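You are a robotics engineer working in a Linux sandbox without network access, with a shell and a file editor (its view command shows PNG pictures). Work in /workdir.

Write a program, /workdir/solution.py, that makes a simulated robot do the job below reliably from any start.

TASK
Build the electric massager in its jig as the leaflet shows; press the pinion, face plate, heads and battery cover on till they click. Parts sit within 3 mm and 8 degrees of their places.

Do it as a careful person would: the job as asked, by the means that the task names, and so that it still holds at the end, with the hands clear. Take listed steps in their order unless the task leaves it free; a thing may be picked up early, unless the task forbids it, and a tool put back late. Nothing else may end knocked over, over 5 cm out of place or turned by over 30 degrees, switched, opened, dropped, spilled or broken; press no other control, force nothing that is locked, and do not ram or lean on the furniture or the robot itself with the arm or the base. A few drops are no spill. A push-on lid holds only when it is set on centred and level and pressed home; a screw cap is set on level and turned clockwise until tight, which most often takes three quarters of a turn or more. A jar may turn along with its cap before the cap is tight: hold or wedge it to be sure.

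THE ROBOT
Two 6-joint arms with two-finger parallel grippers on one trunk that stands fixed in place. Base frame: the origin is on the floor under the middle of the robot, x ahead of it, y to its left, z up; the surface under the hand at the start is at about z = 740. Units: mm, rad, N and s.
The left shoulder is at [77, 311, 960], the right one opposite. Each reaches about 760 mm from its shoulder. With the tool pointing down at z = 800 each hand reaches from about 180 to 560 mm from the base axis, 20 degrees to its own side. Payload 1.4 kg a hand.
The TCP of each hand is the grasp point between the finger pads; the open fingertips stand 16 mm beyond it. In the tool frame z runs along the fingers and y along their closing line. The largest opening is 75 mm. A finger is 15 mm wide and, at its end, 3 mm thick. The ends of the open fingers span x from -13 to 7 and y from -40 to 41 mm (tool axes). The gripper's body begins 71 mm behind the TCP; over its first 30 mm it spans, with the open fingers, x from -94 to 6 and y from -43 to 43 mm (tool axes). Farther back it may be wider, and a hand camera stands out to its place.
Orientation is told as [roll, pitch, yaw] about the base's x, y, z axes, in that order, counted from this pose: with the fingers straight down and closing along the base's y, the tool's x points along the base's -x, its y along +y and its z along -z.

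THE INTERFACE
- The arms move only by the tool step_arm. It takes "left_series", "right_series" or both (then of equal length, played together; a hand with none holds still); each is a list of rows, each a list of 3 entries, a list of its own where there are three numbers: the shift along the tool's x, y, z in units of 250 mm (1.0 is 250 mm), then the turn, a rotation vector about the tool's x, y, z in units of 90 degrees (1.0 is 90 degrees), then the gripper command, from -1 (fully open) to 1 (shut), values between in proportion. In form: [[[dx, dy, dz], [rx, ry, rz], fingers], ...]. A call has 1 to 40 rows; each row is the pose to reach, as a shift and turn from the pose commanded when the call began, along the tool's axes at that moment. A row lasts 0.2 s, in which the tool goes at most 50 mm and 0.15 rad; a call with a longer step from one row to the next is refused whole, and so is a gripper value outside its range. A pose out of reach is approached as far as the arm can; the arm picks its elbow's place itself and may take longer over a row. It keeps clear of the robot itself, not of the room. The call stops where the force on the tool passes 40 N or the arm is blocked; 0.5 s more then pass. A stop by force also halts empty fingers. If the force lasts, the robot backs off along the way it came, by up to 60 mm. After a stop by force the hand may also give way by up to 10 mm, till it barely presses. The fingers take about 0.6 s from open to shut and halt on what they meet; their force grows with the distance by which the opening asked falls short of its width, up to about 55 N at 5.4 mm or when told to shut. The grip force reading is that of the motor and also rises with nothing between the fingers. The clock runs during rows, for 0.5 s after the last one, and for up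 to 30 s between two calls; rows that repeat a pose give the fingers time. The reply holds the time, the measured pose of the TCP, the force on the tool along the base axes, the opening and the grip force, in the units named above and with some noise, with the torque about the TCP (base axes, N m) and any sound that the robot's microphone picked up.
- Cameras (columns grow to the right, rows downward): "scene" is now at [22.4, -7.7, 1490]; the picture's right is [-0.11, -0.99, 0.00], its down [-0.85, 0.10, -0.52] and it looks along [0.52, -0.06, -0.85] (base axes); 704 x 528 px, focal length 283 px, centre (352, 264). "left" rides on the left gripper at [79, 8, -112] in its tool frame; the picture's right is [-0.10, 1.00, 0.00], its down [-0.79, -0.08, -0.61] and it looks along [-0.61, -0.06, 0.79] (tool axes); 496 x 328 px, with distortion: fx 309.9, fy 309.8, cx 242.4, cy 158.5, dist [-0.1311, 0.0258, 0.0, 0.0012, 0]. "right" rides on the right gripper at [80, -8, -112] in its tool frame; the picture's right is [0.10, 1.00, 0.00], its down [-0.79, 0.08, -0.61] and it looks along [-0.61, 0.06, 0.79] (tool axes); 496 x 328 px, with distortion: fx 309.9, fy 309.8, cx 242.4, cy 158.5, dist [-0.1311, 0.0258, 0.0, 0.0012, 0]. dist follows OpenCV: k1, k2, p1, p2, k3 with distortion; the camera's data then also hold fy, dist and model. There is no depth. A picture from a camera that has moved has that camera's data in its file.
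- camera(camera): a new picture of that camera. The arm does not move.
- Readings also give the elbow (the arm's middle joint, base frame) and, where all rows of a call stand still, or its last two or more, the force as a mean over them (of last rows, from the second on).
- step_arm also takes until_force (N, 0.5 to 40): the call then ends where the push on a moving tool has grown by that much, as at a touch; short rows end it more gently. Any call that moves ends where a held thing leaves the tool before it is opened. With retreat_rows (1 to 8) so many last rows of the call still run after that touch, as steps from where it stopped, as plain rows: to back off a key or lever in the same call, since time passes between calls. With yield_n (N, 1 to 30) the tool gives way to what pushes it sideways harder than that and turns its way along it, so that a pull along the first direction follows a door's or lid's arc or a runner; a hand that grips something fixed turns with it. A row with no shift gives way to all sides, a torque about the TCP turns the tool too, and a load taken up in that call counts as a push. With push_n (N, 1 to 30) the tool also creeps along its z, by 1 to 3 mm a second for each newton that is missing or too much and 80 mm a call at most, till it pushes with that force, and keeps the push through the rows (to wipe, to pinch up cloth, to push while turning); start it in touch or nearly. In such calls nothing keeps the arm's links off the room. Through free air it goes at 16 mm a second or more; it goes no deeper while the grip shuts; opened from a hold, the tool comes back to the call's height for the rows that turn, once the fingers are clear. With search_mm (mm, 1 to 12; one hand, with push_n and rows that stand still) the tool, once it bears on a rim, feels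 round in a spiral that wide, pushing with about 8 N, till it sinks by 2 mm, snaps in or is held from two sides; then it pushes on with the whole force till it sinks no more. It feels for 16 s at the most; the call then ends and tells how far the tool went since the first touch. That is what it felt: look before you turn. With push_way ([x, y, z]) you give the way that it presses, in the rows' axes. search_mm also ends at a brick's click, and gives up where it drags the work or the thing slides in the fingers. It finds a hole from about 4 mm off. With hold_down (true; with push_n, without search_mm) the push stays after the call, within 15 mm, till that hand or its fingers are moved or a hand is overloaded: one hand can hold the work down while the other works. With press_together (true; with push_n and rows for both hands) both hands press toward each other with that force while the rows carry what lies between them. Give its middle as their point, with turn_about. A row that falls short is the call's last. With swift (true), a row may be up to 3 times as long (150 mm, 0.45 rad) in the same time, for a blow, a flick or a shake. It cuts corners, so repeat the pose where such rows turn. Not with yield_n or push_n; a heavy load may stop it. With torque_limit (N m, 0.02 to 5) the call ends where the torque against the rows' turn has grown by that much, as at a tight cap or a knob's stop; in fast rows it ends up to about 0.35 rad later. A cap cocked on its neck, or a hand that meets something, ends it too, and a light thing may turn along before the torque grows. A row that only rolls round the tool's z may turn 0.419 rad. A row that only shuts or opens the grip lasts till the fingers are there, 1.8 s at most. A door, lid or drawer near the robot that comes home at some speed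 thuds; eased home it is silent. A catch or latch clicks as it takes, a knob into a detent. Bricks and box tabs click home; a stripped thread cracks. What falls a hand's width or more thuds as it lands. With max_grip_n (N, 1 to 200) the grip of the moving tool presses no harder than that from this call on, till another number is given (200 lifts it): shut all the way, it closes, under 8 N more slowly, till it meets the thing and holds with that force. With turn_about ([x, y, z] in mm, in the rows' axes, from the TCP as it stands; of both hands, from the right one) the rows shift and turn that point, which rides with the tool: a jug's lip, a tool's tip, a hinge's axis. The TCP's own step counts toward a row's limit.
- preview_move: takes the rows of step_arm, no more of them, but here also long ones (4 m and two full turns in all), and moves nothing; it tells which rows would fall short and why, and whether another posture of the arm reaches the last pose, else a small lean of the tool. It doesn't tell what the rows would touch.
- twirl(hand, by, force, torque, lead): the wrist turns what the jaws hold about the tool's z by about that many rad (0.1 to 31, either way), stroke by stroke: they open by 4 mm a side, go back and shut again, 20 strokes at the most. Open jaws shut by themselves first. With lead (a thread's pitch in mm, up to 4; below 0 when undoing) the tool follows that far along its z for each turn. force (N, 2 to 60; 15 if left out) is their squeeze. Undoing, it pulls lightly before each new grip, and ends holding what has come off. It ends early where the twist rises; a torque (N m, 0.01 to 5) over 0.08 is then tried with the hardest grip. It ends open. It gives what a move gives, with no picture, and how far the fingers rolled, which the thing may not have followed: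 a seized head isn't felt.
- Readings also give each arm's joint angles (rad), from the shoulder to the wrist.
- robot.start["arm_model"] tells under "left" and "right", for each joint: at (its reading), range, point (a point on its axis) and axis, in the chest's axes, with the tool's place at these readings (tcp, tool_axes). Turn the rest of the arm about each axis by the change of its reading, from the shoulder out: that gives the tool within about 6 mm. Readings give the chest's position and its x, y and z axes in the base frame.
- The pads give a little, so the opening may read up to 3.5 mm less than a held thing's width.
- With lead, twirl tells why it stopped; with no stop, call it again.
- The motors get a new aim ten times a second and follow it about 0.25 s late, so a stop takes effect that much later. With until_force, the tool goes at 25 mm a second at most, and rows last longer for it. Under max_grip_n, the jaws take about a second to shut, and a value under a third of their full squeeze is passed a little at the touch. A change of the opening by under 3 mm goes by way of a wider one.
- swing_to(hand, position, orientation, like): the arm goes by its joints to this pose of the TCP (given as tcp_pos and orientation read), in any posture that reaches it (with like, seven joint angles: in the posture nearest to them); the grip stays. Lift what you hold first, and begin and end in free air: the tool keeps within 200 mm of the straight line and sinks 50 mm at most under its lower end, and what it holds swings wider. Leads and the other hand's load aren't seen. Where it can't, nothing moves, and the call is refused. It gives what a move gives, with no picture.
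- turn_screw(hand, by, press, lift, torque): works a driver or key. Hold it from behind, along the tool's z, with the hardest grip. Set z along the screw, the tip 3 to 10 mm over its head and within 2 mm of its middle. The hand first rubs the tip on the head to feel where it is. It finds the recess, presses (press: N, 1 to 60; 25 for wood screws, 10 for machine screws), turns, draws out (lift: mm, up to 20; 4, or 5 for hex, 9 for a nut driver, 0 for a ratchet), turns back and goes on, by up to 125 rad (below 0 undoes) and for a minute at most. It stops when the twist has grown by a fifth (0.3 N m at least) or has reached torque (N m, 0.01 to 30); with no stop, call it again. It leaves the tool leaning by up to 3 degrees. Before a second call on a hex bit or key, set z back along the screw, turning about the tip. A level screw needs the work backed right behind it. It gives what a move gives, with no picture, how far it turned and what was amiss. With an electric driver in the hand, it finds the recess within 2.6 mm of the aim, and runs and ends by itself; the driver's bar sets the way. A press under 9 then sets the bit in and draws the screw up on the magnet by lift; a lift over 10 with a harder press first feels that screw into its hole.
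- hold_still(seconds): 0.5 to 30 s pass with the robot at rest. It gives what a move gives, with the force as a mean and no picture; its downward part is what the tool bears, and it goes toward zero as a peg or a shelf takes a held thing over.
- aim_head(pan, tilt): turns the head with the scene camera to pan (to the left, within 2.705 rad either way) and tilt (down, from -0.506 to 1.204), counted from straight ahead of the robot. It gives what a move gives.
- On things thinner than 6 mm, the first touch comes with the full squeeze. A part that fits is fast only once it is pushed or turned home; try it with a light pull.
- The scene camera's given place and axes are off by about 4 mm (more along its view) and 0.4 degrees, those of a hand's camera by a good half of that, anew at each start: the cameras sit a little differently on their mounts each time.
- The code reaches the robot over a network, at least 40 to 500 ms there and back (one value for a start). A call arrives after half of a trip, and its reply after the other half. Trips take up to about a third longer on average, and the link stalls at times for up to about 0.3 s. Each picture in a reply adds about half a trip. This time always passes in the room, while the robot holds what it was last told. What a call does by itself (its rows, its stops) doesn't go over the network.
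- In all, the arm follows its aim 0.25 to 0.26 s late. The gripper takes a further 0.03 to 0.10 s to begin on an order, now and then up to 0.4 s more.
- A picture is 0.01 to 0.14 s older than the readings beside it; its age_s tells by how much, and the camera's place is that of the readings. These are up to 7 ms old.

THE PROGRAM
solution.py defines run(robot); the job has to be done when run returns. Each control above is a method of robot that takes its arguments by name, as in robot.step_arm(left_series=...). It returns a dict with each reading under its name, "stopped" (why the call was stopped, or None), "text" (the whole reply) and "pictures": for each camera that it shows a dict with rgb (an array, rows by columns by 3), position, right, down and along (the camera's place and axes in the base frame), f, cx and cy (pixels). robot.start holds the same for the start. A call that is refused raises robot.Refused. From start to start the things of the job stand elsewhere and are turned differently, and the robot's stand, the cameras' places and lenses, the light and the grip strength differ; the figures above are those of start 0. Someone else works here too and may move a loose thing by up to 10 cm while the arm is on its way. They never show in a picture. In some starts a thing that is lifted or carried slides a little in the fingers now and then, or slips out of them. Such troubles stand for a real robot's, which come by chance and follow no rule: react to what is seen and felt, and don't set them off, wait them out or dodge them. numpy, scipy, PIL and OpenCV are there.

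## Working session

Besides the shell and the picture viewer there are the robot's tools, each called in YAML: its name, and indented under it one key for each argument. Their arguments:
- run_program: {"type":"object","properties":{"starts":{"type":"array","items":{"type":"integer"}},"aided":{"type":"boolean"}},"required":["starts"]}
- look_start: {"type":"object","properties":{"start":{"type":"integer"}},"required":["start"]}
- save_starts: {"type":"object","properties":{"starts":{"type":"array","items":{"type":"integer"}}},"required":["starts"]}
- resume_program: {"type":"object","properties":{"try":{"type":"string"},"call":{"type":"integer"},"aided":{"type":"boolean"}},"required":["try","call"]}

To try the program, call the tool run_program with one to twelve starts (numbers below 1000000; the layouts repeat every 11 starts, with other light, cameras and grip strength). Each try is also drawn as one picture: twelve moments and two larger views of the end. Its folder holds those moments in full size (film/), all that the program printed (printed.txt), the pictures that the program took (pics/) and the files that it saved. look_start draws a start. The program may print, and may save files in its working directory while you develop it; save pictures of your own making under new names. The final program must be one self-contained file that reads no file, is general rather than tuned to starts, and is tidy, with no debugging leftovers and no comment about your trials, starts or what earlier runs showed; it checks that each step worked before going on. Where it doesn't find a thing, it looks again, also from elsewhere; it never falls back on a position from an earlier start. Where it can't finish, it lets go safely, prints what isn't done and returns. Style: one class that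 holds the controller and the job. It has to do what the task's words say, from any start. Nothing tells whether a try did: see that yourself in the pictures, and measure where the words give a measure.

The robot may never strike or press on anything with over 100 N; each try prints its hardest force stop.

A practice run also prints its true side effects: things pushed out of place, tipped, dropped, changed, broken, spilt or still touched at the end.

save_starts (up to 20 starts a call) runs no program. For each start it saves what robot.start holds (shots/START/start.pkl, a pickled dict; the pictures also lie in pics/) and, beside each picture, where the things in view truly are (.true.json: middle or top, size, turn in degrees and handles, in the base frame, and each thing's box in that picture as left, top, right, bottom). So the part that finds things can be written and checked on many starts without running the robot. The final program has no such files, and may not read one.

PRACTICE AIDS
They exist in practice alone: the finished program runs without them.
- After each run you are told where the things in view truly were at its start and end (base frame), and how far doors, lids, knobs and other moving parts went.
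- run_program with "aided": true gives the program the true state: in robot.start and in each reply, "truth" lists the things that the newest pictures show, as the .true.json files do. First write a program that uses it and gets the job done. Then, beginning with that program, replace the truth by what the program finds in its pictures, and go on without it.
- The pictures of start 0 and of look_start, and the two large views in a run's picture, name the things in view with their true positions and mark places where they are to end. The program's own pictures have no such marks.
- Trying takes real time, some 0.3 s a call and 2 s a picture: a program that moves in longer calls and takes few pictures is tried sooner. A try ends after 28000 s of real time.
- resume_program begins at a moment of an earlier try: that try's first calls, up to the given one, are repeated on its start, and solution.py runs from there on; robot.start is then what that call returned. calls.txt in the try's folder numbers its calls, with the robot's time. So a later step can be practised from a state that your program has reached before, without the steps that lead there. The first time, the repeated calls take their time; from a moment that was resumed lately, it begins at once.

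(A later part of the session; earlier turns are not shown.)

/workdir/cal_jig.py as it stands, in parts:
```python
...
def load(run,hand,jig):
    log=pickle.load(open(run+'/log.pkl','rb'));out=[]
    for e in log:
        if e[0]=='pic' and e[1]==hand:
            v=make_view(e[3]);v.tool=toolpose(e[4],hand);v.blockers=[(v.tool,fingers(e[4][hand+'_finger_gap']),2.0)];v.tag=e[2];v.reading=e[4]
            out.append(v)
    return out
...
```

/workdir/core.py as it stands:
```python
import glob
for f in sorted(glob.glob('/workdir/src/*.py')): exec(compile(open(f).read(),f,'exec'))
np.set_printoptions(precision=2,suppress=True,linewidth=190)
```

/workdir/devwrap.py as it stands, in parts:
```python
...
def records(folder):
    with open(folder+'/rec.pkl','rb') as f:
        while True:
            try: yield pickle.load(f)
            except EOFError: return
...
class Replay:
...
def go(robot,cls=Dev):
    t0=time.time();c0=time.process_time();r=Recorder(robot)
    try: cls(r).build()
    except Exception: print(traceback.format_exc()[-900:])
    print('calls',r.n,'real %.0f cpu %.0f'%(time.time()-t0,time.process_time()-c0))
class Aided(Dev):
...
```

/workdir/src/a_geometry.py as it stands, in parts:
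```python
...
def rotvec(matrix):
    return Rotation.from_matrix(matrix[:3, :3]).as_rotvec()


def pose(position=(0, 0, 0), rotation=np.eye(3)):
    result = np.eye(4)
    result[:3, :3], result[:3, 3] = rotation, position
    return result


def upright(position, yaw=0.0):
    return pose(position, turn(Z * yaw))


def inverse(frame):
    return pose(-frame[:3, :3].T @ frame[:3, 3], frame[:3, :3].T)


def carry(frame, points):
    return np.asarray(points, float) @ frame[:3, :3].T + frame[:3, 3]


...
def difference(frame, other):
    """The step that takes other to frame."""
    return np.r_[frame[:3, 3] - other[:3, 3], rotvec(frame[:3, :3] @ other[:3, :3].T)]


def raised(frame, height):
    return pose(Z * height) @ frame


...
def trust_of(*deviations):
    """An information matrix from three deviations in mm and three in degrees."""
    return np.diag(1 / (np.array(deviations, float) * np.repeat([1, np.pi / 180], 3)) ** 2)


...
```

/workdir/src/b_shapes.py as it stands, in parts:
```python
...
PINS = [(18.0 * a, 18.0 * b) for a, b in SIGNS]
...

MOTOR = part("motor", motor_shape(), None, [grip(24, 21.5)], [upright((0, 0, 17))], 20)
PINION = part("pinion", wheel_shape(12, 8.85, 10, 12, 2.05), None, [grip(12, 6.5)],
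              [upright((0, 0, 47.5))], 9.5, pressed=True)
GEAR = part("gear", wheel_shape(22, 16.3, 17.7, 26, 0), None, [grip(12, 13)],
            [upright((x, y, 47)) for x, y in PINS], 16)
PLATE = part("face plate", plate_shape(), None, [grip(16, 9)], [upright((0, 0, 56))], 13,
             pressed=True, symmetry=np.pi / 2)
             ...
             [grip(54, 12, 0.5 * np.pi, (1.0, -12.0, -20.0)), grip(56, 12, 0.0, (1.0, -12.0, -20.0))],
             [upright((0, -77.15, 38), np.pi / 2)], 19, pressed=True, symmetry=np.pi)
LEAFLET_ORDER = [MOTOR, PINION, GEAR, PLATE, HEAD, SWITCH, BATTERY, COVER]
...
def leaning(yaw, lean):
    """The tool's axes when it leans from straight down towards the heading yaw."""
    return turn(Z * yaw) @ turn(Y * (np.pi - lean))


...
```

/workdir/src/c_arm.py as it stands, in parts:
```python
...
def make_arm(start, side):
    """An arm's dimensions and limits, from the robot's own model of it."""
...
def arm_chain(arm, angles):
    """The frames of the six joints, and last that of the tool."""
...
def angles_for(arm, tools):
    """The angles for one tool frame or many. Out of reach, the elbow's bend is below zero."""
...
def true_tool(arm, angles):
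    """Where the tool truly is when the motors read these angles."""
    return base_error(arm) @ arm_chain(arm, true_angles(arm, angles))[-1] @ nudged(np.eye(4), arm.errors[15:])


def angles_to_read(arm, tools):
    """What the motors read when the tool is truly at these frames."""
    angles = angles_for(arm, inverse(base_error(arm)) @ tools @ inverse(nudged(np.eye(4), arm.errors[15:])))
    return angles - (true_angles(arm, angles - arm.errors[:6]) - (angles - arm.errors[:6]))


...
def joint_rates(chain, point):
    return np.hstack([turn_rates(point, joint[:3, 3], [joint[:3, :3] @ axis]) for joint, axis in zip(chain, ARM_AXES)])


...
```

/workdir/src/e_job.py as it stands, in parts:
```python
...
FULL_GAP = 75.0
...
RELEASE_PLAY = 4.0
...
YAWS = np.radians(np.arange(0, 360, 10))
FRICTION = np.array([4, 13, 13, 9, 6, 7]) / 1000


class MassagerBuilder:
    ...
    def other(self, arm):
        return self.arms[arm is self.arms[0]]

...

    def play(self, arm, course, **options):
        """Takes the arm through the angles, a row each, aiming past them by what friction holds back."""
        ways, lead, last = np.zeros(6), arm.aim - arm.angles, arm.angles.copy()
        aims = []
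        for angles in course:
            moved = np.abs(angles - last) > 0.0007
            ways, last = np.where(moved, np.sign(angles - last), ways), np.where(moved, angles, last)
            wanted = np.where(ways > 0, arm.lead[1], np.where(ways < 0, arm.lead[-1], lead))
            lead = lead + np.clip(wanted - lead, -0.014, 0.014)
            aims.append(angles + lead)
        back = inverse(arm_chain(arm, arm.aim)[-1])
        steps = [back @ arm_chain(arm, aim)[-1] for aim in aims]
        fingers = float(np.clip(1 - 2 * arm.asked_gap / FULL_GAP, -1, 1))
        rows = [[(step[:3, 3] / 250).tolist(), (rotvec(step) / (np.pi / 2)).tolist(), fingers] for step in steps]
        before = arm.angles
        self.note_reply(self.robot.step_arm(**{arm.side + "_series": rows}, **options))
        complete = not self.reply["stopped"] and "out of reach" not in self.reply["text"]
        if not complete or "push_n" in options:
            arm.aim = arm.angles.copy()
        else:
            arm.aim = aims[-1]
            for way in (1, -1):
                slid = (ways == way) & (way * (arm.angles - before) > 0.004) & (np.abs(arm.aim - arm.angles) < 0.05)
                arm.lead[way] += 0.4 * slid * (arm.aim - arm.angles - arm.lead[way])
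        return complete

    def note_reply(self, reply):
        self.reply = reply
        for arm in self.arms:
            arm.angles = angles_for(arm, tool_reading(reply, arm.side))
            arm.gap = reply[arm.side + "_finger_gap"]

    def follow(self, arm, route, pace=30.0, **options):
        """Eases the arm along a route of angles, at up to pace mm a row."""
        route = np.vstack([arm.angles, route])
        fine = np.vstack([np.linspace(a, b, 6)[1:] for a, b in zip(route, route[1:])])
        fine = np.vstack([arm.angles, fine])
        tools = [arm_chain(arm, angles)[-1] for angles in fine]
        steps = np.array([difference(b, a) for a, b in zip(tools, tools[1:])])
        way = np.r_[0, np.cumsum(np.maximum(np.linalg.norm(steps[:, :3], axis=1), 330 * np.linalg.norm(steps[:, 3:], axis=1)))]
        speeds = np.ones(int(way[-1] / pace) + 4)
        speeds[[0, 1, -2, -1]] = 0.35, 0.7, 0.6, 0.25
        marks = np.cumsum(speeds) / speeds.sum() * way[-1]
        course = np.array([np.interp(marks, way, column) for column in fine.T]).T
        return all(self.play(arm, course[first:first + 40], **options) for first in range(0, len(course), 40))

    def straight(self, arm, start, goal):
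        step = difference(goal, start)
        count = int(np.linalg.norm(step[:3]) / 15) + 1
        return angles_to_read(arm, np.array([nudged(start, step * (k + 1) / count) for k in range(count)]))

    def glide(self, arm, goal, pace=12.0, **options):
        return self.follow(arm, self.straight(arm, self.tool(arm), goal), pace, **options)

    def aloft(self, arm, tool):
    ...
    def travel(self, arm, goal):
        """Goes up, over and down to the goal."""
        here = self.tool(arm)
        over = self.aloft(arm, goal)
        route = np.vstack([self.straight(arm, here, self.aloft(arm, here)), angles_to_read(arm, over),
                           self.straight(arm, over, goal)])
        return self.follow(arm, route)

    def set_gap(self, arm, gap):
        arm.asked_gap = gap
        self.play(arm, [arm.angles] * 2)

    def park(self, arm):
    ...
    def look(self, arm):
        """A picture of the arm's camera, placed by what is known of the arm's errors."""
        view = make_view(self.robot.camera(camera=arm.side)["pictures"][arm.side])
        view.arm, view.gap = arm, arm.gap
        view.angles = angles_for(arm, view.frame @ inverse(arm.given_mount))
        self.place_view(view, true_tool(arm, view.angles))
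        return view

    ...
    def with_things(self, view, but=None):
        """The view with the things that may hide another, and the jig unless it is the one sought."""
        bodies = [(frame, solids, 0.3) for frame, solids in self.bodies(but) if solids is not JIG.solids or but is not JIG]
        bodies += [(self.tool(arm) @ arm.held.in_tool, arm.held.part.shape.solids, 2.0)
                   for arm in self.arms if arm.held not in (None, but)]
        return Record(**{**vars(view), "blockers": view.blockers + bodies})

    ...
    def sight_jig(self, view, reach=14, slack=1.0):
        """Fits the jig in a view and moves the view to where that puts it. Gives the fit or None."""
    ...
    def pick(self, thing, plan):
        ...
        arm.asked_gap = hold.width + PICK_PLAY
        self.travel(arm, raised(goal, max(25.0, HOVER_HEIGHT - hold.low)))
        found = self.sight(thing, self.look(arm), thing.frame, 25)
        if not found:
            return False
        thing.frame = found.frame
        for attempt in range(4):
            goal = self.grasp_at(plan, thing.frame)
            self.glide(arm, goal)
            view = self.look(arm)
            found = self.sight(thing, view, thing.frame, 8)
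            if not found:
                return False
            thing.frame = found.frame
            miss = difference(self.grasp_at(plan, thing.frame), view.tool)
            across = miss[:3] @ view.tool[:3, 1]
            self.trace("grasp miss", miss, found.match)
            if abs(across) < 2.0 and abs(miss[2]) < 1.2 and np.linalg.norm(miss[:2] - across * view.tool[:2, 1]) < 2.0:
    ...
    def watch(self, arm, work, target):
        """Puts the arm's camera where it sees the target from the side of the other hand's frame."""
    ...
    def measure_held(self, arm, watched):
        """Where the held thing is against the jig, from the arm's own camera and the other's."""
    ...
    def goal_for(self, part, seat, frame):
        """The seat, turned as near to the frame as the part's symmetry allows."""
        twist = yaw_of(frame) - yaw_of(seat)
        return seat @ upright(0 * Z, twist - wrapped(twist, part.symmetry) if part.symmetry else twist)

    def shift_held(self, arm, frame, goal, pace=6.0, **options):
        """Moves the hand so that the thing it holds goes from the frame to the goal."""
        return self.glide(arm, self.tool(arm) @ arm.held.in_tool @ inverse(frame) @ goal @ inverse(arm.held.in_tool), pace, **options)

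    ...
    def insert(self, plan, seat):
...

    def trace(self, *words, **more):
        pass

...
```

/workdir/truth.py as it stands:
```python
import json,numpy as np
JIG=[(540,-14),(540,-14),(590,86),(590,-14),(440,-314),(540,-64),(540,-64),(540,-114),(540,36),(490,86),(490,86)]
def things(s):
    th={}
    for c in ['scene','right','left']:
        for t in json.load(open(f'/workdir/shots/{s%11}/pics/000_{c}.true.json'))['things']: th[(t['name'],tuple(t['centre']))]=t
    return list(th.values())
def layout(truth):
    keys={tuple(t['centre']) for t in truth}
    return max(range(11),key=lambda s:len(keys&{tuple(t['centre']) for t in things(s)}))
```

```bash
cd /workdir && cat > exp1.py <<'E'
from devwrap import *
import pickle
class Exp(Dev):
    def raw(s,courses,tag,**opt):
        kw={}
        for arm,aims in zip(s.arms,courses):
            if aims is None: continue
            back=inverse(arm_chain(arm,arm.aim)[-1]);steps=[back@arm_chain(arm,a)[-1] for a in aims]
            f=float(np.clip(1-2*arm.asked_gap/FULL_GAP,-1,1))
            kw[arm.side+'_series']=[[(t[:3,3]/250).tolist(),(rotvec(t)/(np.pi/2)).tolist(),f] for t in steps];arm.aim=np.array(aims[-1])
        s.note_reply(s.robot.step_arm(**kw,**opt))
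        s.log.append((tag,[(a.aim.copy(),a.angles.copy(),np.array(s.reply[a.side+'_tcp_pos']),s.reply.get(a.side+'_mean force',s.reply[a.side+'_contact_force']),s.reply[a.side+'_moment'],s.reply[a.side+'_joint angles']) for a in s.arms],s.reply['stopped']))
        pickle.dump(s.log,open('log.pkl','wb'))
    def build(s):
        s.log=[];L,R=s.arms
        for a in s.arms: a.asked_gap=0
        s.travel(L,pose([480,200,860],leaning(-0.5,0.45)));s.travel(R,pose([520,-130,860],leaning(0.6,0.45)))
        q=[L.aim.copy(),R.aim.copy()];m=[np.array([0,0,0,1,1,1.]),np.array([1,1,1,0,0,0.])]
        s.raw([[q[0]-0.03*m[0]]*2,[q[1]-0.03*m[1]]*2],'pre')
        for v in np.r_[-20:22:2,18:-22:-2]/1000: s.raw([[q[k]+v*m[k]] for k in (0,1)],'ramp')
        sg=np.array([1,1,-1,-1,1,1.])
        for rep in range(6):
            s.raw([[q[k]-sg*v for v in (0.03,0.05,0.05,0.035,0.02,0.01,0.004,0,0)] for k in (0,1)],'approach')
        for rep in range(6):
            start=(-1)**rep
            amp=[start*(-1)**(i//2)*(1.8-0.075*(i//2*2)) for i in range(20)]+[0,0]
            s.raw([[q[k]+FRICTION*sg*v for v in amp] for k in (0,1)],'dither')
        s.travel(R,pose([400,-130,790],leaning(0.6,0.45)));s.travel(L,pose([400,220,790],leaning(-0.3,0.3)))
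        for k,arm in enumerate(s.arms):
            tool=arm_chain(arm,arm.aim)[-1]
            for d in range(15,150,12):
                c=[None,None];c[k]=[angles_for(arm,raised(tool,-d))]*3;s.raw(c,'press%d'%k)
                if s.reply['stopped'] or s.reply[arm.side+'_contact_force'][2]>28: break
            for d in range(d-12,0,-24):
                c=[None,None];c[k]=[angles_for(arm,raised(tool,-d))]*3;s.raw(c,'ease%d'%k)
E
cat > solution.py <<'E'
import sys;sys.path.insert(0,'/workdir')
import devwrap,exp1
def run(robot): devwrap.go(robot,exp1.Exp)
E
grep -n '"centre"' -A0 shots/0/pics/000_scene.true.json | head -2; python3 - <<'E'
import json,glob
for L in (0,2,4,6,8):
    t=json.load(open(glob.glob(f'/workdir/shots/{L}/pics/*scene.true.json')[0]))
    t=t if isinstance(t,list) else t.get('things',t)
    print(L,[(x['name'].split()[-1][:4],int(x['centre'][0]),int(x['centre'][1])) for x in t])
E
```

```text
1:{"time_s": 0.0, "things": [{"name": "small motor", "centre": [628.0, 167.0, 760.0], "size": [24.0, 24.0, 40.0], "yaw": -177.0, "tilt": 0, "foot_top_z": [740.0, 780.0], "box": [274, 224, 283, 235]}, {"name": "nylon gear", "centre": [495.0, 313.0, 753.0], "size": [32.0, 32.0, 26.0], "yaw": 103.0, "tilt": 0, "foot_top_z": [740.0, 766.0], "box": [225, 266, 237, 276]}, {"name": "nylon gear", "centre": [556.0, 179.0, 753.0], "size": [32.0, 32.0, 26.0], "yaw": 162.0, "tilt": 0, "foot_top_z": [740.0, 766.0], "box": [270, 245, 281, 255]}, {"name": "nylon gear", "centre": [383.0, 51.0, 753.0], "size": [32.0, 32.0, 26.0], "yaw": 90.0, "tilt": 0, "foot_top_z": [740.0, 766.0], "box": [312, 290, 324, 301]}, {"name": "nylon gear", "centre": [503.0, 389.0, 753.0], "size": [32.0, 32.0, 26.0], "yaw": -75.0, "tilt": 0, "foot_top_z": [740.0, 766.0], "box": [200, 266, 212, 277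]}, {"name": "battery pack", "centre": [462.0, 242.0, 749.0], "size": [18.0, 42.0, 18.0], "yaw": 163.0, "tilt": 0, "foot_top_z": [740.0, 758.0], "box": [245, 272, 261, 282]}, {"name": "switch module", "centre": [430.0, 409.0, 749.0], "size": [16.0, 42.0, 18.0], "yaw": 44.0, "tilt": 0, "foot_top_z": [740.0, 758.0], "box": [186, 286, 203, 300]}, {"name": "brass pinion", "centre": [632.0, 309.0, 746.0], "size": [17.0, 17.0, 12.0], "yaw": -24.0, "tilt": 0, "foot_top_z": [740.0, 752.0]}, {"name": "face plate", "centre": [581.0, -172.0, 749.0], "size": [94.0, 94.0, 19.0], "yaw": -36.0, "tilt": 0, "foot_top_z": [740.0, 759.0]}, {"name": "massage head", "centre": [330.0, -326.0, 752.0], "size": [26.0, 26.0, 24.0], "yaw": 51.0, "tilt": 0, "foot_top_z": [740.0, 764.0], "box": [445, 292, 455, 302]}, {"name": "massage head", "centre": [354.0, -263.0, 752.0], "size": [26.0, 26.0, 24.0], "yaw": 100.0, "tilt": 0, "foot_top_z": [740.0, 764.0], "box": [421, 287, 431, 297]}, {"name": "massage head", "centre": [602.0, -304.0, 752.0], "size": [26.0, 26.0, 24.0], "yaw": -68.0, "tilt": 0, "foot_top_z": [740.0, 764.0], "box": [416, 219, 424, 229]}, {"name": "battery cover", "centre": [413.0, -169.0, 751.0], "size": [54.0, 56.0, 22.0], "yaw": -2.0, "tilt": 0, "foot_top_z": [740.0, 762.0], "box": [381, 267, 402, 287]}, {"name": "massager housing", "centre": [540.0, -14.0, 775.0], "size": [151.0, 94.0, 55.0], "yaw": -90.0, "tilt": 0, "foot_top_z": [748.0, 803.0], "box": [310, 227, 357, 258]}]}
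0 [('moto', 628, 167), ('gear', 495, 313), ('gear', 556, 179), ('gear', 383, 51), ('gear', 503, 389), ('pack', 462, 242), ('modu', 430, 409), ('pini', 632, 309), ('plat', 581, -172), ('head', 330, -326), ('head', 354, -263), ('head', 602, -304), ('cove', 413, -169), ('hous', 540, -14)]
2 [('moto', 524, 222), ('gear', 736, 376), ('gear', 587, 309), ('gear', 385, 62), ('gear', 441, 270), ('pack', 509, -53), ('pini', 699, 185), ('plat', 650, -95), ('head', 382, -15), ('head', 546, -152), ('head', 479, -120), ('head', 464, 4), ('cove', 496, -286), ('hous', 590, 86)]
4 [('moto', 661, 34), ('gear', 526, -151), ('gear', 539, 29), ('gear', 301, -253), ('gear', 451, 124), ('pack', 353, -26), ('modu', 678, -50), ('pini', 354, -242), ('plat', 520, -546), ('head', 440, -162), ('head', 383, -194), ('head', 584, -346), ('head', 360, -631), ('cove', 546, -659), ('hous', 440, -314)]
6 [('moto', 570, 105), ('gear', 673, 39), ('gear', 593, 249), ('gear', 505, 370), ('gear', 431, 111), ('pack', 635, -26), ('modu', 460, 180), ('pini', 672, 178), ('plat', 362, -289), ('head', 461, 13), ('head', 442, -87), ('head', 647, -110), ('head', 549, -227), ('cove', 380, -398), ('hous', 540, -64)]
8 [('moto', 339, 141), ('gear', 367, 283), ('gear', 459, 206), ('gear', 454, 116), ('gear', 652, 97), ('pack', 621, 326), ('modu', 540, 232), ('pini', 453, -60), ('plat', 601, -199), ('head', 672, -72), ('head', 408, -307), ('head', 632, -3), ('head', 393, 136), ('cove', 384, -140), ('hous', 540, 36)]
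```

```bash
cd /workdir && sed -i 's/pose(\[400,-130,790\]/pose([480,-330,790]/; s/pose(\[480,-330,790\],leaning(0.6,0.45))/pose([450,-330,790],leaning(0.0,0.45))/' exp1.py
```

```text
(no output)
```

run_program:
  starts: [7]

```text
start 7: the program ran to its end; ended at 116 s after 75 calls; force stops 1, the hardest at 40 N; side effects: none; picture: runs/009_start7/film.png
truly, at the start (base frame, mm): small motor middle [381.0, 58.0, 760.0], turned -34.0 degrees; nylon gear middle [598.0, 112.0, 753.0], turned 113.0 degrees; nylon gear middle [474.0, 88.0, 753.0], turned -77.0 degrees; nylon gear middle [476.0, 305.0, 753.0], turned 115.0 degrees; nylon gear middle [410.0, 116.0, 753.0], turned -48.0 degrees; battery pack middle [406.0, -38.0, 749.0], turned 118.0 degrees; switch module middle [503.0, 1.0, 749.0], turned -116.0 degrees; brass pinion middle [595.0, -2.0, 746.0], turned -50.0 degrees; face plate middle [422.0, -191.0, 749.0], turned 88.0 degrees; massage head middle [563.0, -239.0, 752.0], turned -51.0 degrees; massage head middle [527.0, -532.0, 752.0], turned -117.0 degrees; massage head middle [589.0, -339.0, 752.0], turned 64.0 degrees; massage head middle [523.0, -375.0, 752.0], turned -10.0 degrees; battery cover middle [371.0, -494.0, 751.0], turned -96.0 degrees; massager housing middle [540.0, -114.0, 775.0], turned -90.0 degrees
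truly, at the end (base frame, mm): small motor middle [381.0, 58.0, 760.0], turned -34.0 degrees; nylon gear middle [598.0, 112.0, 753.0], turned 113.0 degrees; nylon gear middle [474.0, 88.0, 753.0], turned -77.0 degrees; nylon gear middle [476.0, 305.0, 753.0], turned 115.0 degrees; nylon gear middle [410.0, 116.0, 753.0], turned -48.0 degrees; battery pack middle [406.0, -38.0, 749.0], turned 118.0 degrees; switch module middle [503.0, 1.0, 749.0], turned -116.0 degrees; brass pinion middle [595.0, -2.0, 746.0], turned -50.0 degrees; face plate middle [422.0, -191.0, 749.0], turned 88.0 degrees; massage head middle [563.0, -239.0, 752.0], turned -51.0 degrees; massage head middle [527.0, -532.0, 752.0], turned -117.0 degrees; massage head middle [589.0, -339.0, 752.0], turned 64.0 degrees; massage head middle [523.0, -375.0, 752.0], turned -10.0 degrees; battery cover middle [371.0, -494.0, 751.0], turned -96.0 degrees; massager housing middle [540.0, -114.0, 775.0], turned -90.0 degrees
calls 75 real 132 cpu 1
```

```bash
cd /workdir && cat > an10.py <<'E'
from devwrap import *
np.set_printoptions(precision=1,suppress=True,linewidth=170)
log=pickle.load(open('runs/009_start7/log.pkl','rb'));st=next(records('runs/009_start7'))[2];arms=[make_arm(st,s) for s in('left','right')]
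q0=[a[1] for a in log[0][1]];p0=[a[2] for a in log[0][1]];c0=[a[0] for a in log[0][1]]
J=[joint_rates(arm_chain(a,q),arm_chain(a,q)[-1][:3,3])[:3] for a,q in zip(arms,q0)]
for tag,d,stop in log:
    if tag in('ramp','pre'):
        R=np.linalg.solve(J[1][:,:3],d[1][2]-p0[1])*1000;Lq=np.linalg.lstsq(J[0][:,3:5],d[0][2]-p0[0],rcond=None)[0]*1000
        print(tag,round((d[1][0]-c0[1])[0]*1000),R,Lq,round((d[0][1]-q0[0])[5]*1000))
    elif tag in('approach','dither'):
        print(tag,*[(d[k][2]-arm_chain(arms[k],d[k][0])[-1][:3,3],(d[k][0]-d[k][1])*1000) for k in (0,1)])
    else:
        k=int(tag[-1]);a=arms[k];q=d[k][1];ch=arm_chain(a,q);Jk=joint_rates(ch,ch[-1][:3,3])
        tau=-(Jk[:3].T@np.array(d[k][3])/1000+Jk[3:].T@np.array(d[k][4]))
        print(tag,d[k][2],(d[k][0]-q)*1000,'F',np.array(d[k][3]),'tau',tau,stop)
E
python3 an10.py
```

```text
pre 0 [ 0. -0. -0.] [0. 0.] 0
ramp 10 [ 4.   1.8 -2. ] [1.5 1.1] 2
ramp 12 [ 4.6  1.2 -2.2] [2.5 2.1] 8
ramp 14 [5.8 0.  0.3] [3.5 2.9] 7
ramp 16 [8.2 0.5 0.2] [17.6 -0.4] 13
ramp 18 [10.3 -0.5  1.2] [18.2  1. ] 12
ramp 20 [10.8 -0.3  1.5] [19.6  2.7] 12
ramp 22 [11.9 -0.2  1.5] [19.5  3.3] 13
ramp 24 [15.9 -0.2  4.9] [22.2  9. ] 14
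ramp 26 [19.2  2.2  5.4] [22.1 10.2] 14
ramp 28 [20.8  3.   7.8] [24.5  9. ] 19
ramp 30 [24.1  2.4  9.6] [24.6 10.4] 19
ramp 32 [25.4  4.6 13. ] [25.5 17.2] 20
ramp 34 [25.9  8.5 14.6] [26.1 15.6] 21
ramp 36 [28.6  8.7 17.5] [27.8 16.7] 23
ramp 38 [31.7 10.8 17.2] [41.7 19.9] 27
ramp 40 [32.8  9.4 23. ] [42.4 16.9] 26
ramp 42 [33.7 14.5 22.6] [44.3 19.8] 27
ramp 44 [34.5 14.5 24.5] [50.7 22.2] 36
ramp 46 [37.8 15.9 29.9] [50.7 23. ] 36
ramp 48 [38.8 17.  31.4] [51.4 23.6] 36
ramp 50 [40.1 18.3 33.3] [50.9 25.4] 37
ramp 48 [40.1 19.1 33.1] [51.3 23.1] 36
ramp 46 [37.7 19.3 35. ] [51.3 23.1] 36
ramp 44 [38.5 20.2 33.2] [51.5 21.9] 36
ramp 42 [38.2 20.1 32.8] [51.6 24.9] 35
ramp 40 [36.7 20.4 31.8] [49.3 25.5] 36
ramp 38 [36.  19.9 29.5] [50.2 22.1] 35
ramp 36 [34.7 20.2 28.4] [50.3 22.1] 32
ramp 34 [34.9 19.  27.3] [50.3 22.1] 32
ramp 32 [32.9 19.1 26. ] [50.2 19.6] 33
ramp 30 [31.5 23.  14.4] [50.  18.9] 32
ramp 28 [29.5 22.4 15.4] [38.4 15.9] 32
ramp 26 [27.4 20.9 15.9] [38.7 17.2] 31
ramp 24 [25.6 20.7 15.6] [38.4 15.9] 24
ramp 22 [23.7 18.7  7.7] [38.6 15.3] 24
ramp 20 [23.1 18.7  7.7] [38.5 15.9] 24
ramp 18 [20.  18.5  7.3] [30.3 10.9] 19
ramp 16 [18.8 15.7  6.8] [30.1  9.6] 18
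ramp 14 [18.  15.4  4.9] [30.2  7.7] 19
ramp 12 [14.8 14.7  2.8] [31.   4.1] 13
ramp 10 [11.1 12.5  1.3] [31.5  2.9] 12
approach (array([-4.7,  0.1,  1.1]), array([  3.9,   8.8,  -5.2, -15.6,   6.5,   8. ])) (array([-2.1, -2.8,  2.1]), array([  5.2,   7.7,  -2.6, -12.8,   5.2,   6. ]))
approach (array([-4.4, -0.5,  1. ]), array([  6.6,  11.7, -11.5,  -5.8,  10.7,  10.3])) (array([-1.7, -1.9,  3. ]), array([  4.9,   8.9,  -1.7, -11.6,   8.8,   7.1]))
approach (array([-4.4, -0.1,  0.4]), array([  5.9,   8.1,  -7.7, -10.3,  10.7,   7.4])) (array([-3.6, -3.3,  2.2]), array([  5.1,  10.5,  -5.8, -16.7,   5.7,   9.9]))
approach (array([-5.3,  0.1,  0.7]), array([  7.6,  11.9, -12. ,  -9.6,  15.1,   8. ])) (array([-2.1, -3. ,  3.1]), array([  7.7,  11.4,  -5.4, -11. ,  11.2,   6.1]))
approach (array([-3.9, -0. ,  1.1]), array([  6.4,   7.4,  -3.4, -14.2,  13.5,   8.7])) (array([-2.1, -3.1,  2.8]), array([  6.1,  10.6,  -5. , -11.4,   6. ,   6.5]))
approach (array([-5. , -0.3,  1.7]), array([  6.1,  14. , -11.7,  -9.4,   9.4,   8.7])) (array([-3.2, -2.4,  2.4]), array([  4.9,   9.9,  -4.7, -14.8,   8.7,   5.9]))
dither (array([-1.2, -0.2, -0.9]), array([ 0.4, -1. , -1.2, -2.5, -0.9,  3.8])) (array([-0. , -0.1, -1.2]), array([ 0.3, -5. ,  4.6, -4.1,  0.8,  1.1]))
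dither (array([ 0.8, -0.1,  0.2]), array([ 0.5, -1.4,  2.7,  0.1,  2.7,  4.7])) (array([-0.1,  0.8, -1.7]), array([-0.9, -6.7,  5.5, -3.2,  1.2, -4.5]))
dither (array([ 0.2,  0.4, -0.6]), array([-0.8, -2.8,  2.3, -1.6,  1. ,  3. ])) (array([-2.3, -0.6, -2.9]), array([-1.1, -3.7, -3. , -4.3, -1.9, -0.3]))
dither (array([ 0.1,  0.3, -0.5]), array([-0. , -2.1,  1.7, -1.5,  1.6,  0.1])) (array([0.2, 0.4, 0.7]), array([-1.5,  1.1,  0.9, -0.3, -2.6, -1.2]))
dither (array([-0.6,  0.7, -1.9]), array([-1.3, -3.7, -1.4,  0.3, -1.1, -3.2])) (array([-0.7, -0.1, -2.2]), array([-0.5, -5.2,  1.3, -2.3, -0.4, -0.3]))
dither (array([ 0.4, -0.3,  1.2]), array([ 0.8,  1.1,  3.4, -3.7,  0.3, -0.6])) (array([-0.1,  0.2, -1. ]), array([-0. , -5. ,  5.5, -5.1,  1.6,  0.8]))
press0 [396.9 220.7 773.4] [-3.5 12.1  4.1 -9.4 -3.8 -1.9] F [0.1 0.3 1.1] tau [-0.1  0.4  0.2  0.   0.1  0. ] None
press0 [397.5 220.3 761.1] [-2.8 10.   6.2 -9.4 -3.6 -1.2] F [-0.2 -0.1  1. ] tau [ 0.1  0.3  0.1 -0.1 -0.  -0. ] None
press0 [397.8 220.4 757.2] [ -2.4  35.5   8.9 -35.5  -2.2  -2.7] F [-2.4  1.  10.6] tau [-0.1  2.9  0.9 -0.4  0.  -0.1] None
press0 [397.7 220.3 756.2] [ -2.   70.7  12.1 -73.9  -2.1  -2.4] F [-5.1  1.5 18. ] tau [-0.   4.7  1.1 -0.9  0.  -0.1] None
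press0 [398.  220.5 754.8] [  -2.7  103.3   17.8 -115.3   -2.1   -3.1] F [-8.4  1.9 28.9] tau [ 0.1  7.4  1.6 -1.6 -0.1 -0. ] None
ease0 [397.8 220.5 756. ] [ -2.6  68.3  15.7 -78.1  -2.1  -3. ] F [-4.7  1.5 19.1] tau [-0.1  5.1  1.4 -0.8  0.1 -0. ] None
ease0 [397.9 220.7 758.5] [-3.2  1.6  5.7 -0.4 -1.7 -1.6] F [ 0.7 -0.7  1.7] tau [ 0.2  0.7  0.7  0.2 -0.1 -0. ] None
ease0 [390.3 222.1 775. ] [ -2.4 -12.1 -10.5   6.4  -2.1  -1.2] F [ 0.6  0.2 -1.8] tau [-0.1 -0.4 -0.1  0.1  0.1 -0. ] None
press1 [ 446.1 -331.   771.7] [ -3.4   9.3  10.3 -15.    0.4   2.6] F [0.2 0.  0.9] tau [-0.   0.3  0.3  0.1  0.   0. ] None
press1 [ 445.6 -331.2  759.6] [ -2.7  10.1   9.5 -17.    0.5   3.2] F [-0.5  0.3  1.2] tau [-0.1  0.3  0.  -0.1  0.   0. ] None
press1 [ 446.5 -331.4  754.5] [ -1.8  31.   11.5 -36.    2.2   4. ] F [-3.   0.4  8.6] tau [-0.1  2.4  0.6 -0.3  0.1 -0. ] None
press1 [ 446.7 -331.8  754.1] [ -0.7  67.3  15.  -75.8   2.7   4.9] F [-7.2  1.2 17.5] tau [-0.3  4.8  0.7 -0.7  0.1  0. ] None
press1 [ 446.6 -331.5  753.3] [  -2.5  104.5   14.1 -112.    -0.1    3.4] F [-12.6   1.3  27.4] tau [-0.1  7.4  0.6 -1.4  0.1 -0.1] None
press1 [ 445.3 -331.1  755.1] [  -4.1  147.9   21.8 -176.    -1.8    4.1] F [-16.4   1.3  35.8] tau [ 0.   9.7  1.  -1.8  0.  -0. ] stopped in row 3 (right hand): the force on the tool passed its limit at 40 N (the readings are from after the stop); the commanded pose is now the measured one
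ease1 [ 444.4 -331.2  756. ] [  -2.8  110.4   25.9 -147.8    0.3    5.4] F [ 2.  -0.4 -1.9] tau [ 0.1 -0.3  0.4  0.4 -0.   0. ] None
ease1 [ 441.2 -330.8  778.2] [  -3.5  101.8   31.3 -151.6   -0.5    5.1] F [-0.5  0.2 -1.5] tau [-0.1 -0.6 -0.5 -0.2  0.   0. ] None
ease1 [ 441.5 -330.9  803.1] [  -3.2   94.6   45.  -156.    -0.2    5.3] F [ 0.5  0.3 -1.6] tau [-0.1 -0.5 -0.2  0.   0.  -0. ] None
```

```bash
cd /workdir
python3 - <<'E'
import re
p='/workdir/src/e_job.py';s=open(p).read()
old=s[s.index('    def play(self'):s.index('    def note_reply')]
new='''    def play(self, arm, course, slack=False):
        """Takes the arm through the angles, a row each, aiming past them by what friction holds back.
        With slack, it aims right at them, so that the arm bears on nothing."""
        lead, last = arm.aim - arm.angles, arm.angles.copy()
        run, aims = np.zeros(6), []
        for angles in course:
            step = np.where(np.abs(angles - last) > 0.0007, angles - last, 0)
            run, last = np.where(step * run < 0, step, run + step), last + step
            wanted = 0 if slack else np.where(run > 0, arm.lead[1], np.where(run < 0, arm.lead[-1], lead))
            lead = lead + np.clip(wanted - lead, -0.02, 0.02)
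            aims.append(angles + lead)
        return self.send(arm, aims), run

    def send(self, arm, aims):
        """Gives the motors these aims, a row each. Tells whether nothing stopped them."""
        back = inverse(arm_chain(arm, arm.aim)[-1])
        steps = [back @ arm_chain(arm, aim)[-1] for aim in aims]
        fingers = float(np.clip(1 - 2 * arm.asked_gap / FULL_GAP, -1, 1))
        rows = [[(step[:3, 3] / 250).tolist(), (rotvec(step) / (np.pi / 2)).tolist(), fingers] for step in steps]
        self.note_reply(self.robot.step_arm(**{arm.side + "_series": rows}))
        complete = not self.reply["stopped"] and "out of reach" not in self.reply["text"]
        arm.aim = aims[-1] if complete else arm.angles.copy()
        return complete

    def play_free(self, arm, course, gain=0.3):
        """Plays a course through free air, and learns from its end how much friction holds back."""
        complete, run = self.play(arm, course)
        lag = arm.aim - arm.angles
        if complete and np.abs(lag).max() < 0.04:
            for way in (1, -1):
                arm.lead[way] += gain * (way * run > 0.005) * (lag - arm.lead[way])
        return complete

'''
s=s.replace(old,new)
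s=s.replace('def follow(self, arm, route, pace=30.0, **options):','def follow(self, arm, route, pace=30.0):')
s=s.replace('return all(self.play(arm, course[first:first + 40], **options) for first','return all(self.play_free(arm, course[first:first + 40]) for first')
s=s.replace('''    def glide(self, arm, goal, pace=12.0, **options):
        return self.follow(arm, self.straight(arm, self.tool(arm), goal), pace, **options)
''','''    def glide(self, arm, goal, pace=12.0):
        return self.follow(arm, self.straight(arm, self.tool(arm), goal), pace)

    def descent(self, arm, goal, beyond=0.0):
        """A course that backs off and comes down through the goal. Every joint then slides the
        same way each time, so that friction leaves the tool at the same place."""
        heights = np.r_[RUN_UP, RUN_UP - 2, np.arange(RUN_UP - 5, -beyond + 1, -2.5), -beyond + 0.6, -beyond]
        course = angles_to_read(arm, np.array([raised(goal, height) for height in heights]))
        course -= np.sign(course[-1] - course[0]) * BACKSTEP * np.clip(2 * heights[:, None] / RUN_UP - 1, 0, 1)
        here = self.tool(arm)
        rise = np.clip(goal[2, 3] + RUN_UP - here[2, 3], 0, None)
        lifted = angles_to_read(arm, raised(here, 0.7 * rise))
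        count = int(np.abs(course[0] - lifted).max() / 0.03) + 2
        return np.vstack([np.linspace(arm.angles, lifted, 2 + int(rise / 8))[1:], np.linspace(lifted, course[0], count)[1:], course[1:]])

    def descend(self, arm, goal):
        return self.play_free(arm, self.descent(arm, goal), 0.6)
''')
s=s.replace("        self.play(arm, [arm.angles] * 2)\n","        self.send(arm, [arm.aim] * 2)\n")
s=s.replace("FRICTION = np.array([4, 13, 13, 9, 6, 7]) / 1000\n","FRICTION = np.array([5, 12, 9, 10, 9, 7]) / 1000\nBACKSTEP = np.array([7, 4, 7, 8, 14, 14]) / 1000\nRUN_UP = 16.0\n")
s=s.replace("            self.glide(arm, goal)\n            view = self.look(arm)","            self.descend(arm, goal)\n            view = self.look(arm)")
old=s[s.index('    def shift_held'):s.index('    def trace(')]
new='''    def bear_down(self, arm, depth):
        """Aims the hand that much lower; the soft arm presses the harder for it."""
        start = arm_chain(arm, arm.aim)[-1]
        count = int(abs(depth) / 4) + 1
        aims = list(angles_for(arm, np.array([raised(start, -depth * (k + 1) / count) for k in range(count)])))
        return self.send(arm, aims + aims[-1:] * 2)

    def relax(self, arm):
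        count = int(np.abs(arm.aim - arm.angles).max() / 0.04) + 1
        self.send(arm, list(np.linspace(arm.aim, arm.angles, count + 1)[1:]))

    def insert(self, plan, seat):
        arm, thing = plan.arm, plan.arm.held
        part = thing.part
        work = plan.goal @ plan.grasp
        seat = self.goal_for(part, seat, work @ thing.in_tool)
        self.travel(arm, raised(seat, part.entry + 19) @ inverse(thing.in_tool))
        watched = self.watch(self.other(arm), raised(work, part.entry), carry(seat, [0, 0, part.entry + 5]))

        def now():
            return offset @ self.tool(arm) @ thing.in_tool

        def report(word):
            self.trace(word, difference(now(), seat), self.reply[arm.side + "_contact_force"], self.reply["stopped"], arm.gap, text=True)

        for attempt in range(8):
            frame = self.measure_held(arm, watched)
            if frame is None:
                return False
            seat = self.goal_for(part, seat, frame)
            offset = frame @ inverse(self.tool(arm) @ thing.in_tool)
            miss = difference(frame, seat)
            self.trace("align", miss)
            entry = inverse(offset) @ raised(seat, part.entry) @ inverse(thing.in_tool)
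            if attempt == 0 or (miss[2] > part.entry + 1.5 and np.linalg.norm(miss[:2]) > 1.5):
                self.descend(arm, raised(entry, 3))
                continue
            self.play(arm, self.descent(arm, raised(entry, 3), 3 + min(part.entry, 7)))
            report("lowered")
            if now()[2, 3] - seat[2, 3] < part.entry - 2.0:
                break
        else:
            return False
        self.bear_down(arm, now()[2, 3] - seat[2, 3] + 4)
        report("home")
        for step in range(4 if part.pressed else 0):
            if "click" in self.reply["text"] or self.reply[arm.side + "_contact_force"][2] > 28:
                break
            self.bear_down(arm, 9)
            report("pushed")
        self.relax(arm)
        frame = self.measure_held(arm, watched)
        if frame is not None:
            self.trace("seen at", difference(frame, seat))
        thing.frame, thing.seat = frame if frame is not None else now(), seat
        self.set_gap(arm, plan.hold.width + RELEASE_PLAY)
        arm.held = None
        report("opened")
        self.glide(arm, raised(self.tool(arm), 45))
        views = [view for view in (self.look(arm), self.look(self.other(arm))) if self.sight_jig(view)]
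        views = [self.with_things(view, thing) for view in views]
        found = fit(part.shape, views, thing.frame, thing.frame, trust_of(3, 3, 3, 2, 2, 5), (4, 3, 2.5, 2, 1.5, 1.2, 0.9, 0.7, 0.7))
        self.trace("rests at", difference(found.frame, seat), found.match, views=views, found=found, form=part.shape)
        thing.frame = found.frame
        return True

'''
s=s.replace(old,new)
open(p,'w').write(s)
p='/workdir/src/b_shapes.py';s=open(p).read()
s=s.replace('[upright((0, 0, 17))], 20)','[upright((0, 0, 16.3))], 20.7)').replace('[upright((0, 0, 47.5))], 9.5','[upright((0, 0, 47.2))], 8.5')
s=s.replace('[upright((x, y, 47)) for x, y in PINS], 16)','[upright((x, y, 47.2)) for x, y in PINS], 16)').replace('[upright((0, 0, 56))], 13,','[upright((0, 0, 55.6))], 13.2,')
s=s.replace('np.pi / 2)], 19, pressed','np.pi / 2)], 5, pressed')
open(p,'w').write(s)
E
cat > solution.py <<'E'
import sys;sys.path.insert(0,'/workdir')
import devwrap
def run(robot): devwrap.go(robot,devwrap.Aided)
E
python3 -c "
from devwrap import *
r=Replay('runs/008_start7');b=Aided(r);a=b.arms[1]
np.set_printoptions(precision=1,suppress=True)
g=raised(b.tool(a),-30)
for q in b.descent(a,g,10): print(difference(true_tool(a,q),g)[:3])
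"
```

```text
[ 0.  0. 30.]
[-0.  -0.  23.4]
[-0.2 -0.1 16.8]
[-0.1 -0.1 14.6]
[-0.1 -0.  11.3]
[-0.  -0.   8.5]
[ 0. -0.  6.]
[0.  0.  3.5]
[ 0. -0.  1.]
[ 0.   0.  -1.5]
[ 0. -0. -4.]
[ 0.   0.  -6.5]
[ 0.  -0.  -9.4]
[  0.  -0. -10.]
```

run_program:
  starts: [7]
  aided: true

```text
start 7: the program ran to its end; ended at 614 s after 349 calls; force stops 0; side effects: ms battery is still touched; picture: runs/010_start7/film.png
truly, at the start (base frame, mm): small motor middle [381.0, 58.0, 760.0], turned -34.0 degrees; nylon gear middle [598.0, 112.0, 753.0], turned 113.0 degrees; nylon gear middle [474.0, 88.0, 753.0], turned -77.0 degrees; nylon gear middle [476.0, 305.0, 753.0], turned 115.0 degrees; nylon gear middle [410.0, 116.0, 753.0], turned -48.0 degrees; battery pack middle [406.0, -38.0, 749.0], turned 118.0 degrees; switch module middle [503.0, 1.0, 749.0], turned -116.0 degrees; brass pinion middle [595.0, -2.0, 746.0], turned -50.0 degrees; face plate middle [422.0, -191.0, 749.0], turned 88.0 degrees; massage head middle [563.0, -239.0, 752.0], turned -51.0 degrees; massage head middle [527.0, -532.0, 752.0], turned -117.0 degrees; massage head middle [589.0, -339.0, 752.0], turned 64.0 degrees; massage head middle [523.0, -375.0, 752.0], turned -10.0 degrees; battery cover middle [371.0, -494.0, 751.0], turned -96.0 degrees; massager housing middle [540.0, -114.0, 775.0], turned -90.0 degrees
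truly, at the end (base frame, mm): battery pack middle [544.0, -157.0, 812.0], turned 89.0 degrees; switch module middle [541.0, -174.0, 787.0], turned -90.0 degrees; face plate middle [541.0, -85.0, 806.0], turned -179.0 degrees; massage head middle [523.0, -103.0, 818.0], turned -21.0 degrees; massage head middle [523.0, -67.0, 818.0], turned -116.0 degrees; massage head middle [559.0, -104.0, 818.0], turned 104.0 degrees; massage head middle [559.0, -67.0, 818.0], turned -9.0 degrees; battery cover middle [371.0, -494.0, 751.0], turned -96.0 degrees; massager housing middle [541.0, -114.0, 775.0], turned -90.0 degrees; leaflet middle [822.0, -1.0, 873.0], turned -81.0 degrees
calls 349 real 1085 cpu 39
```

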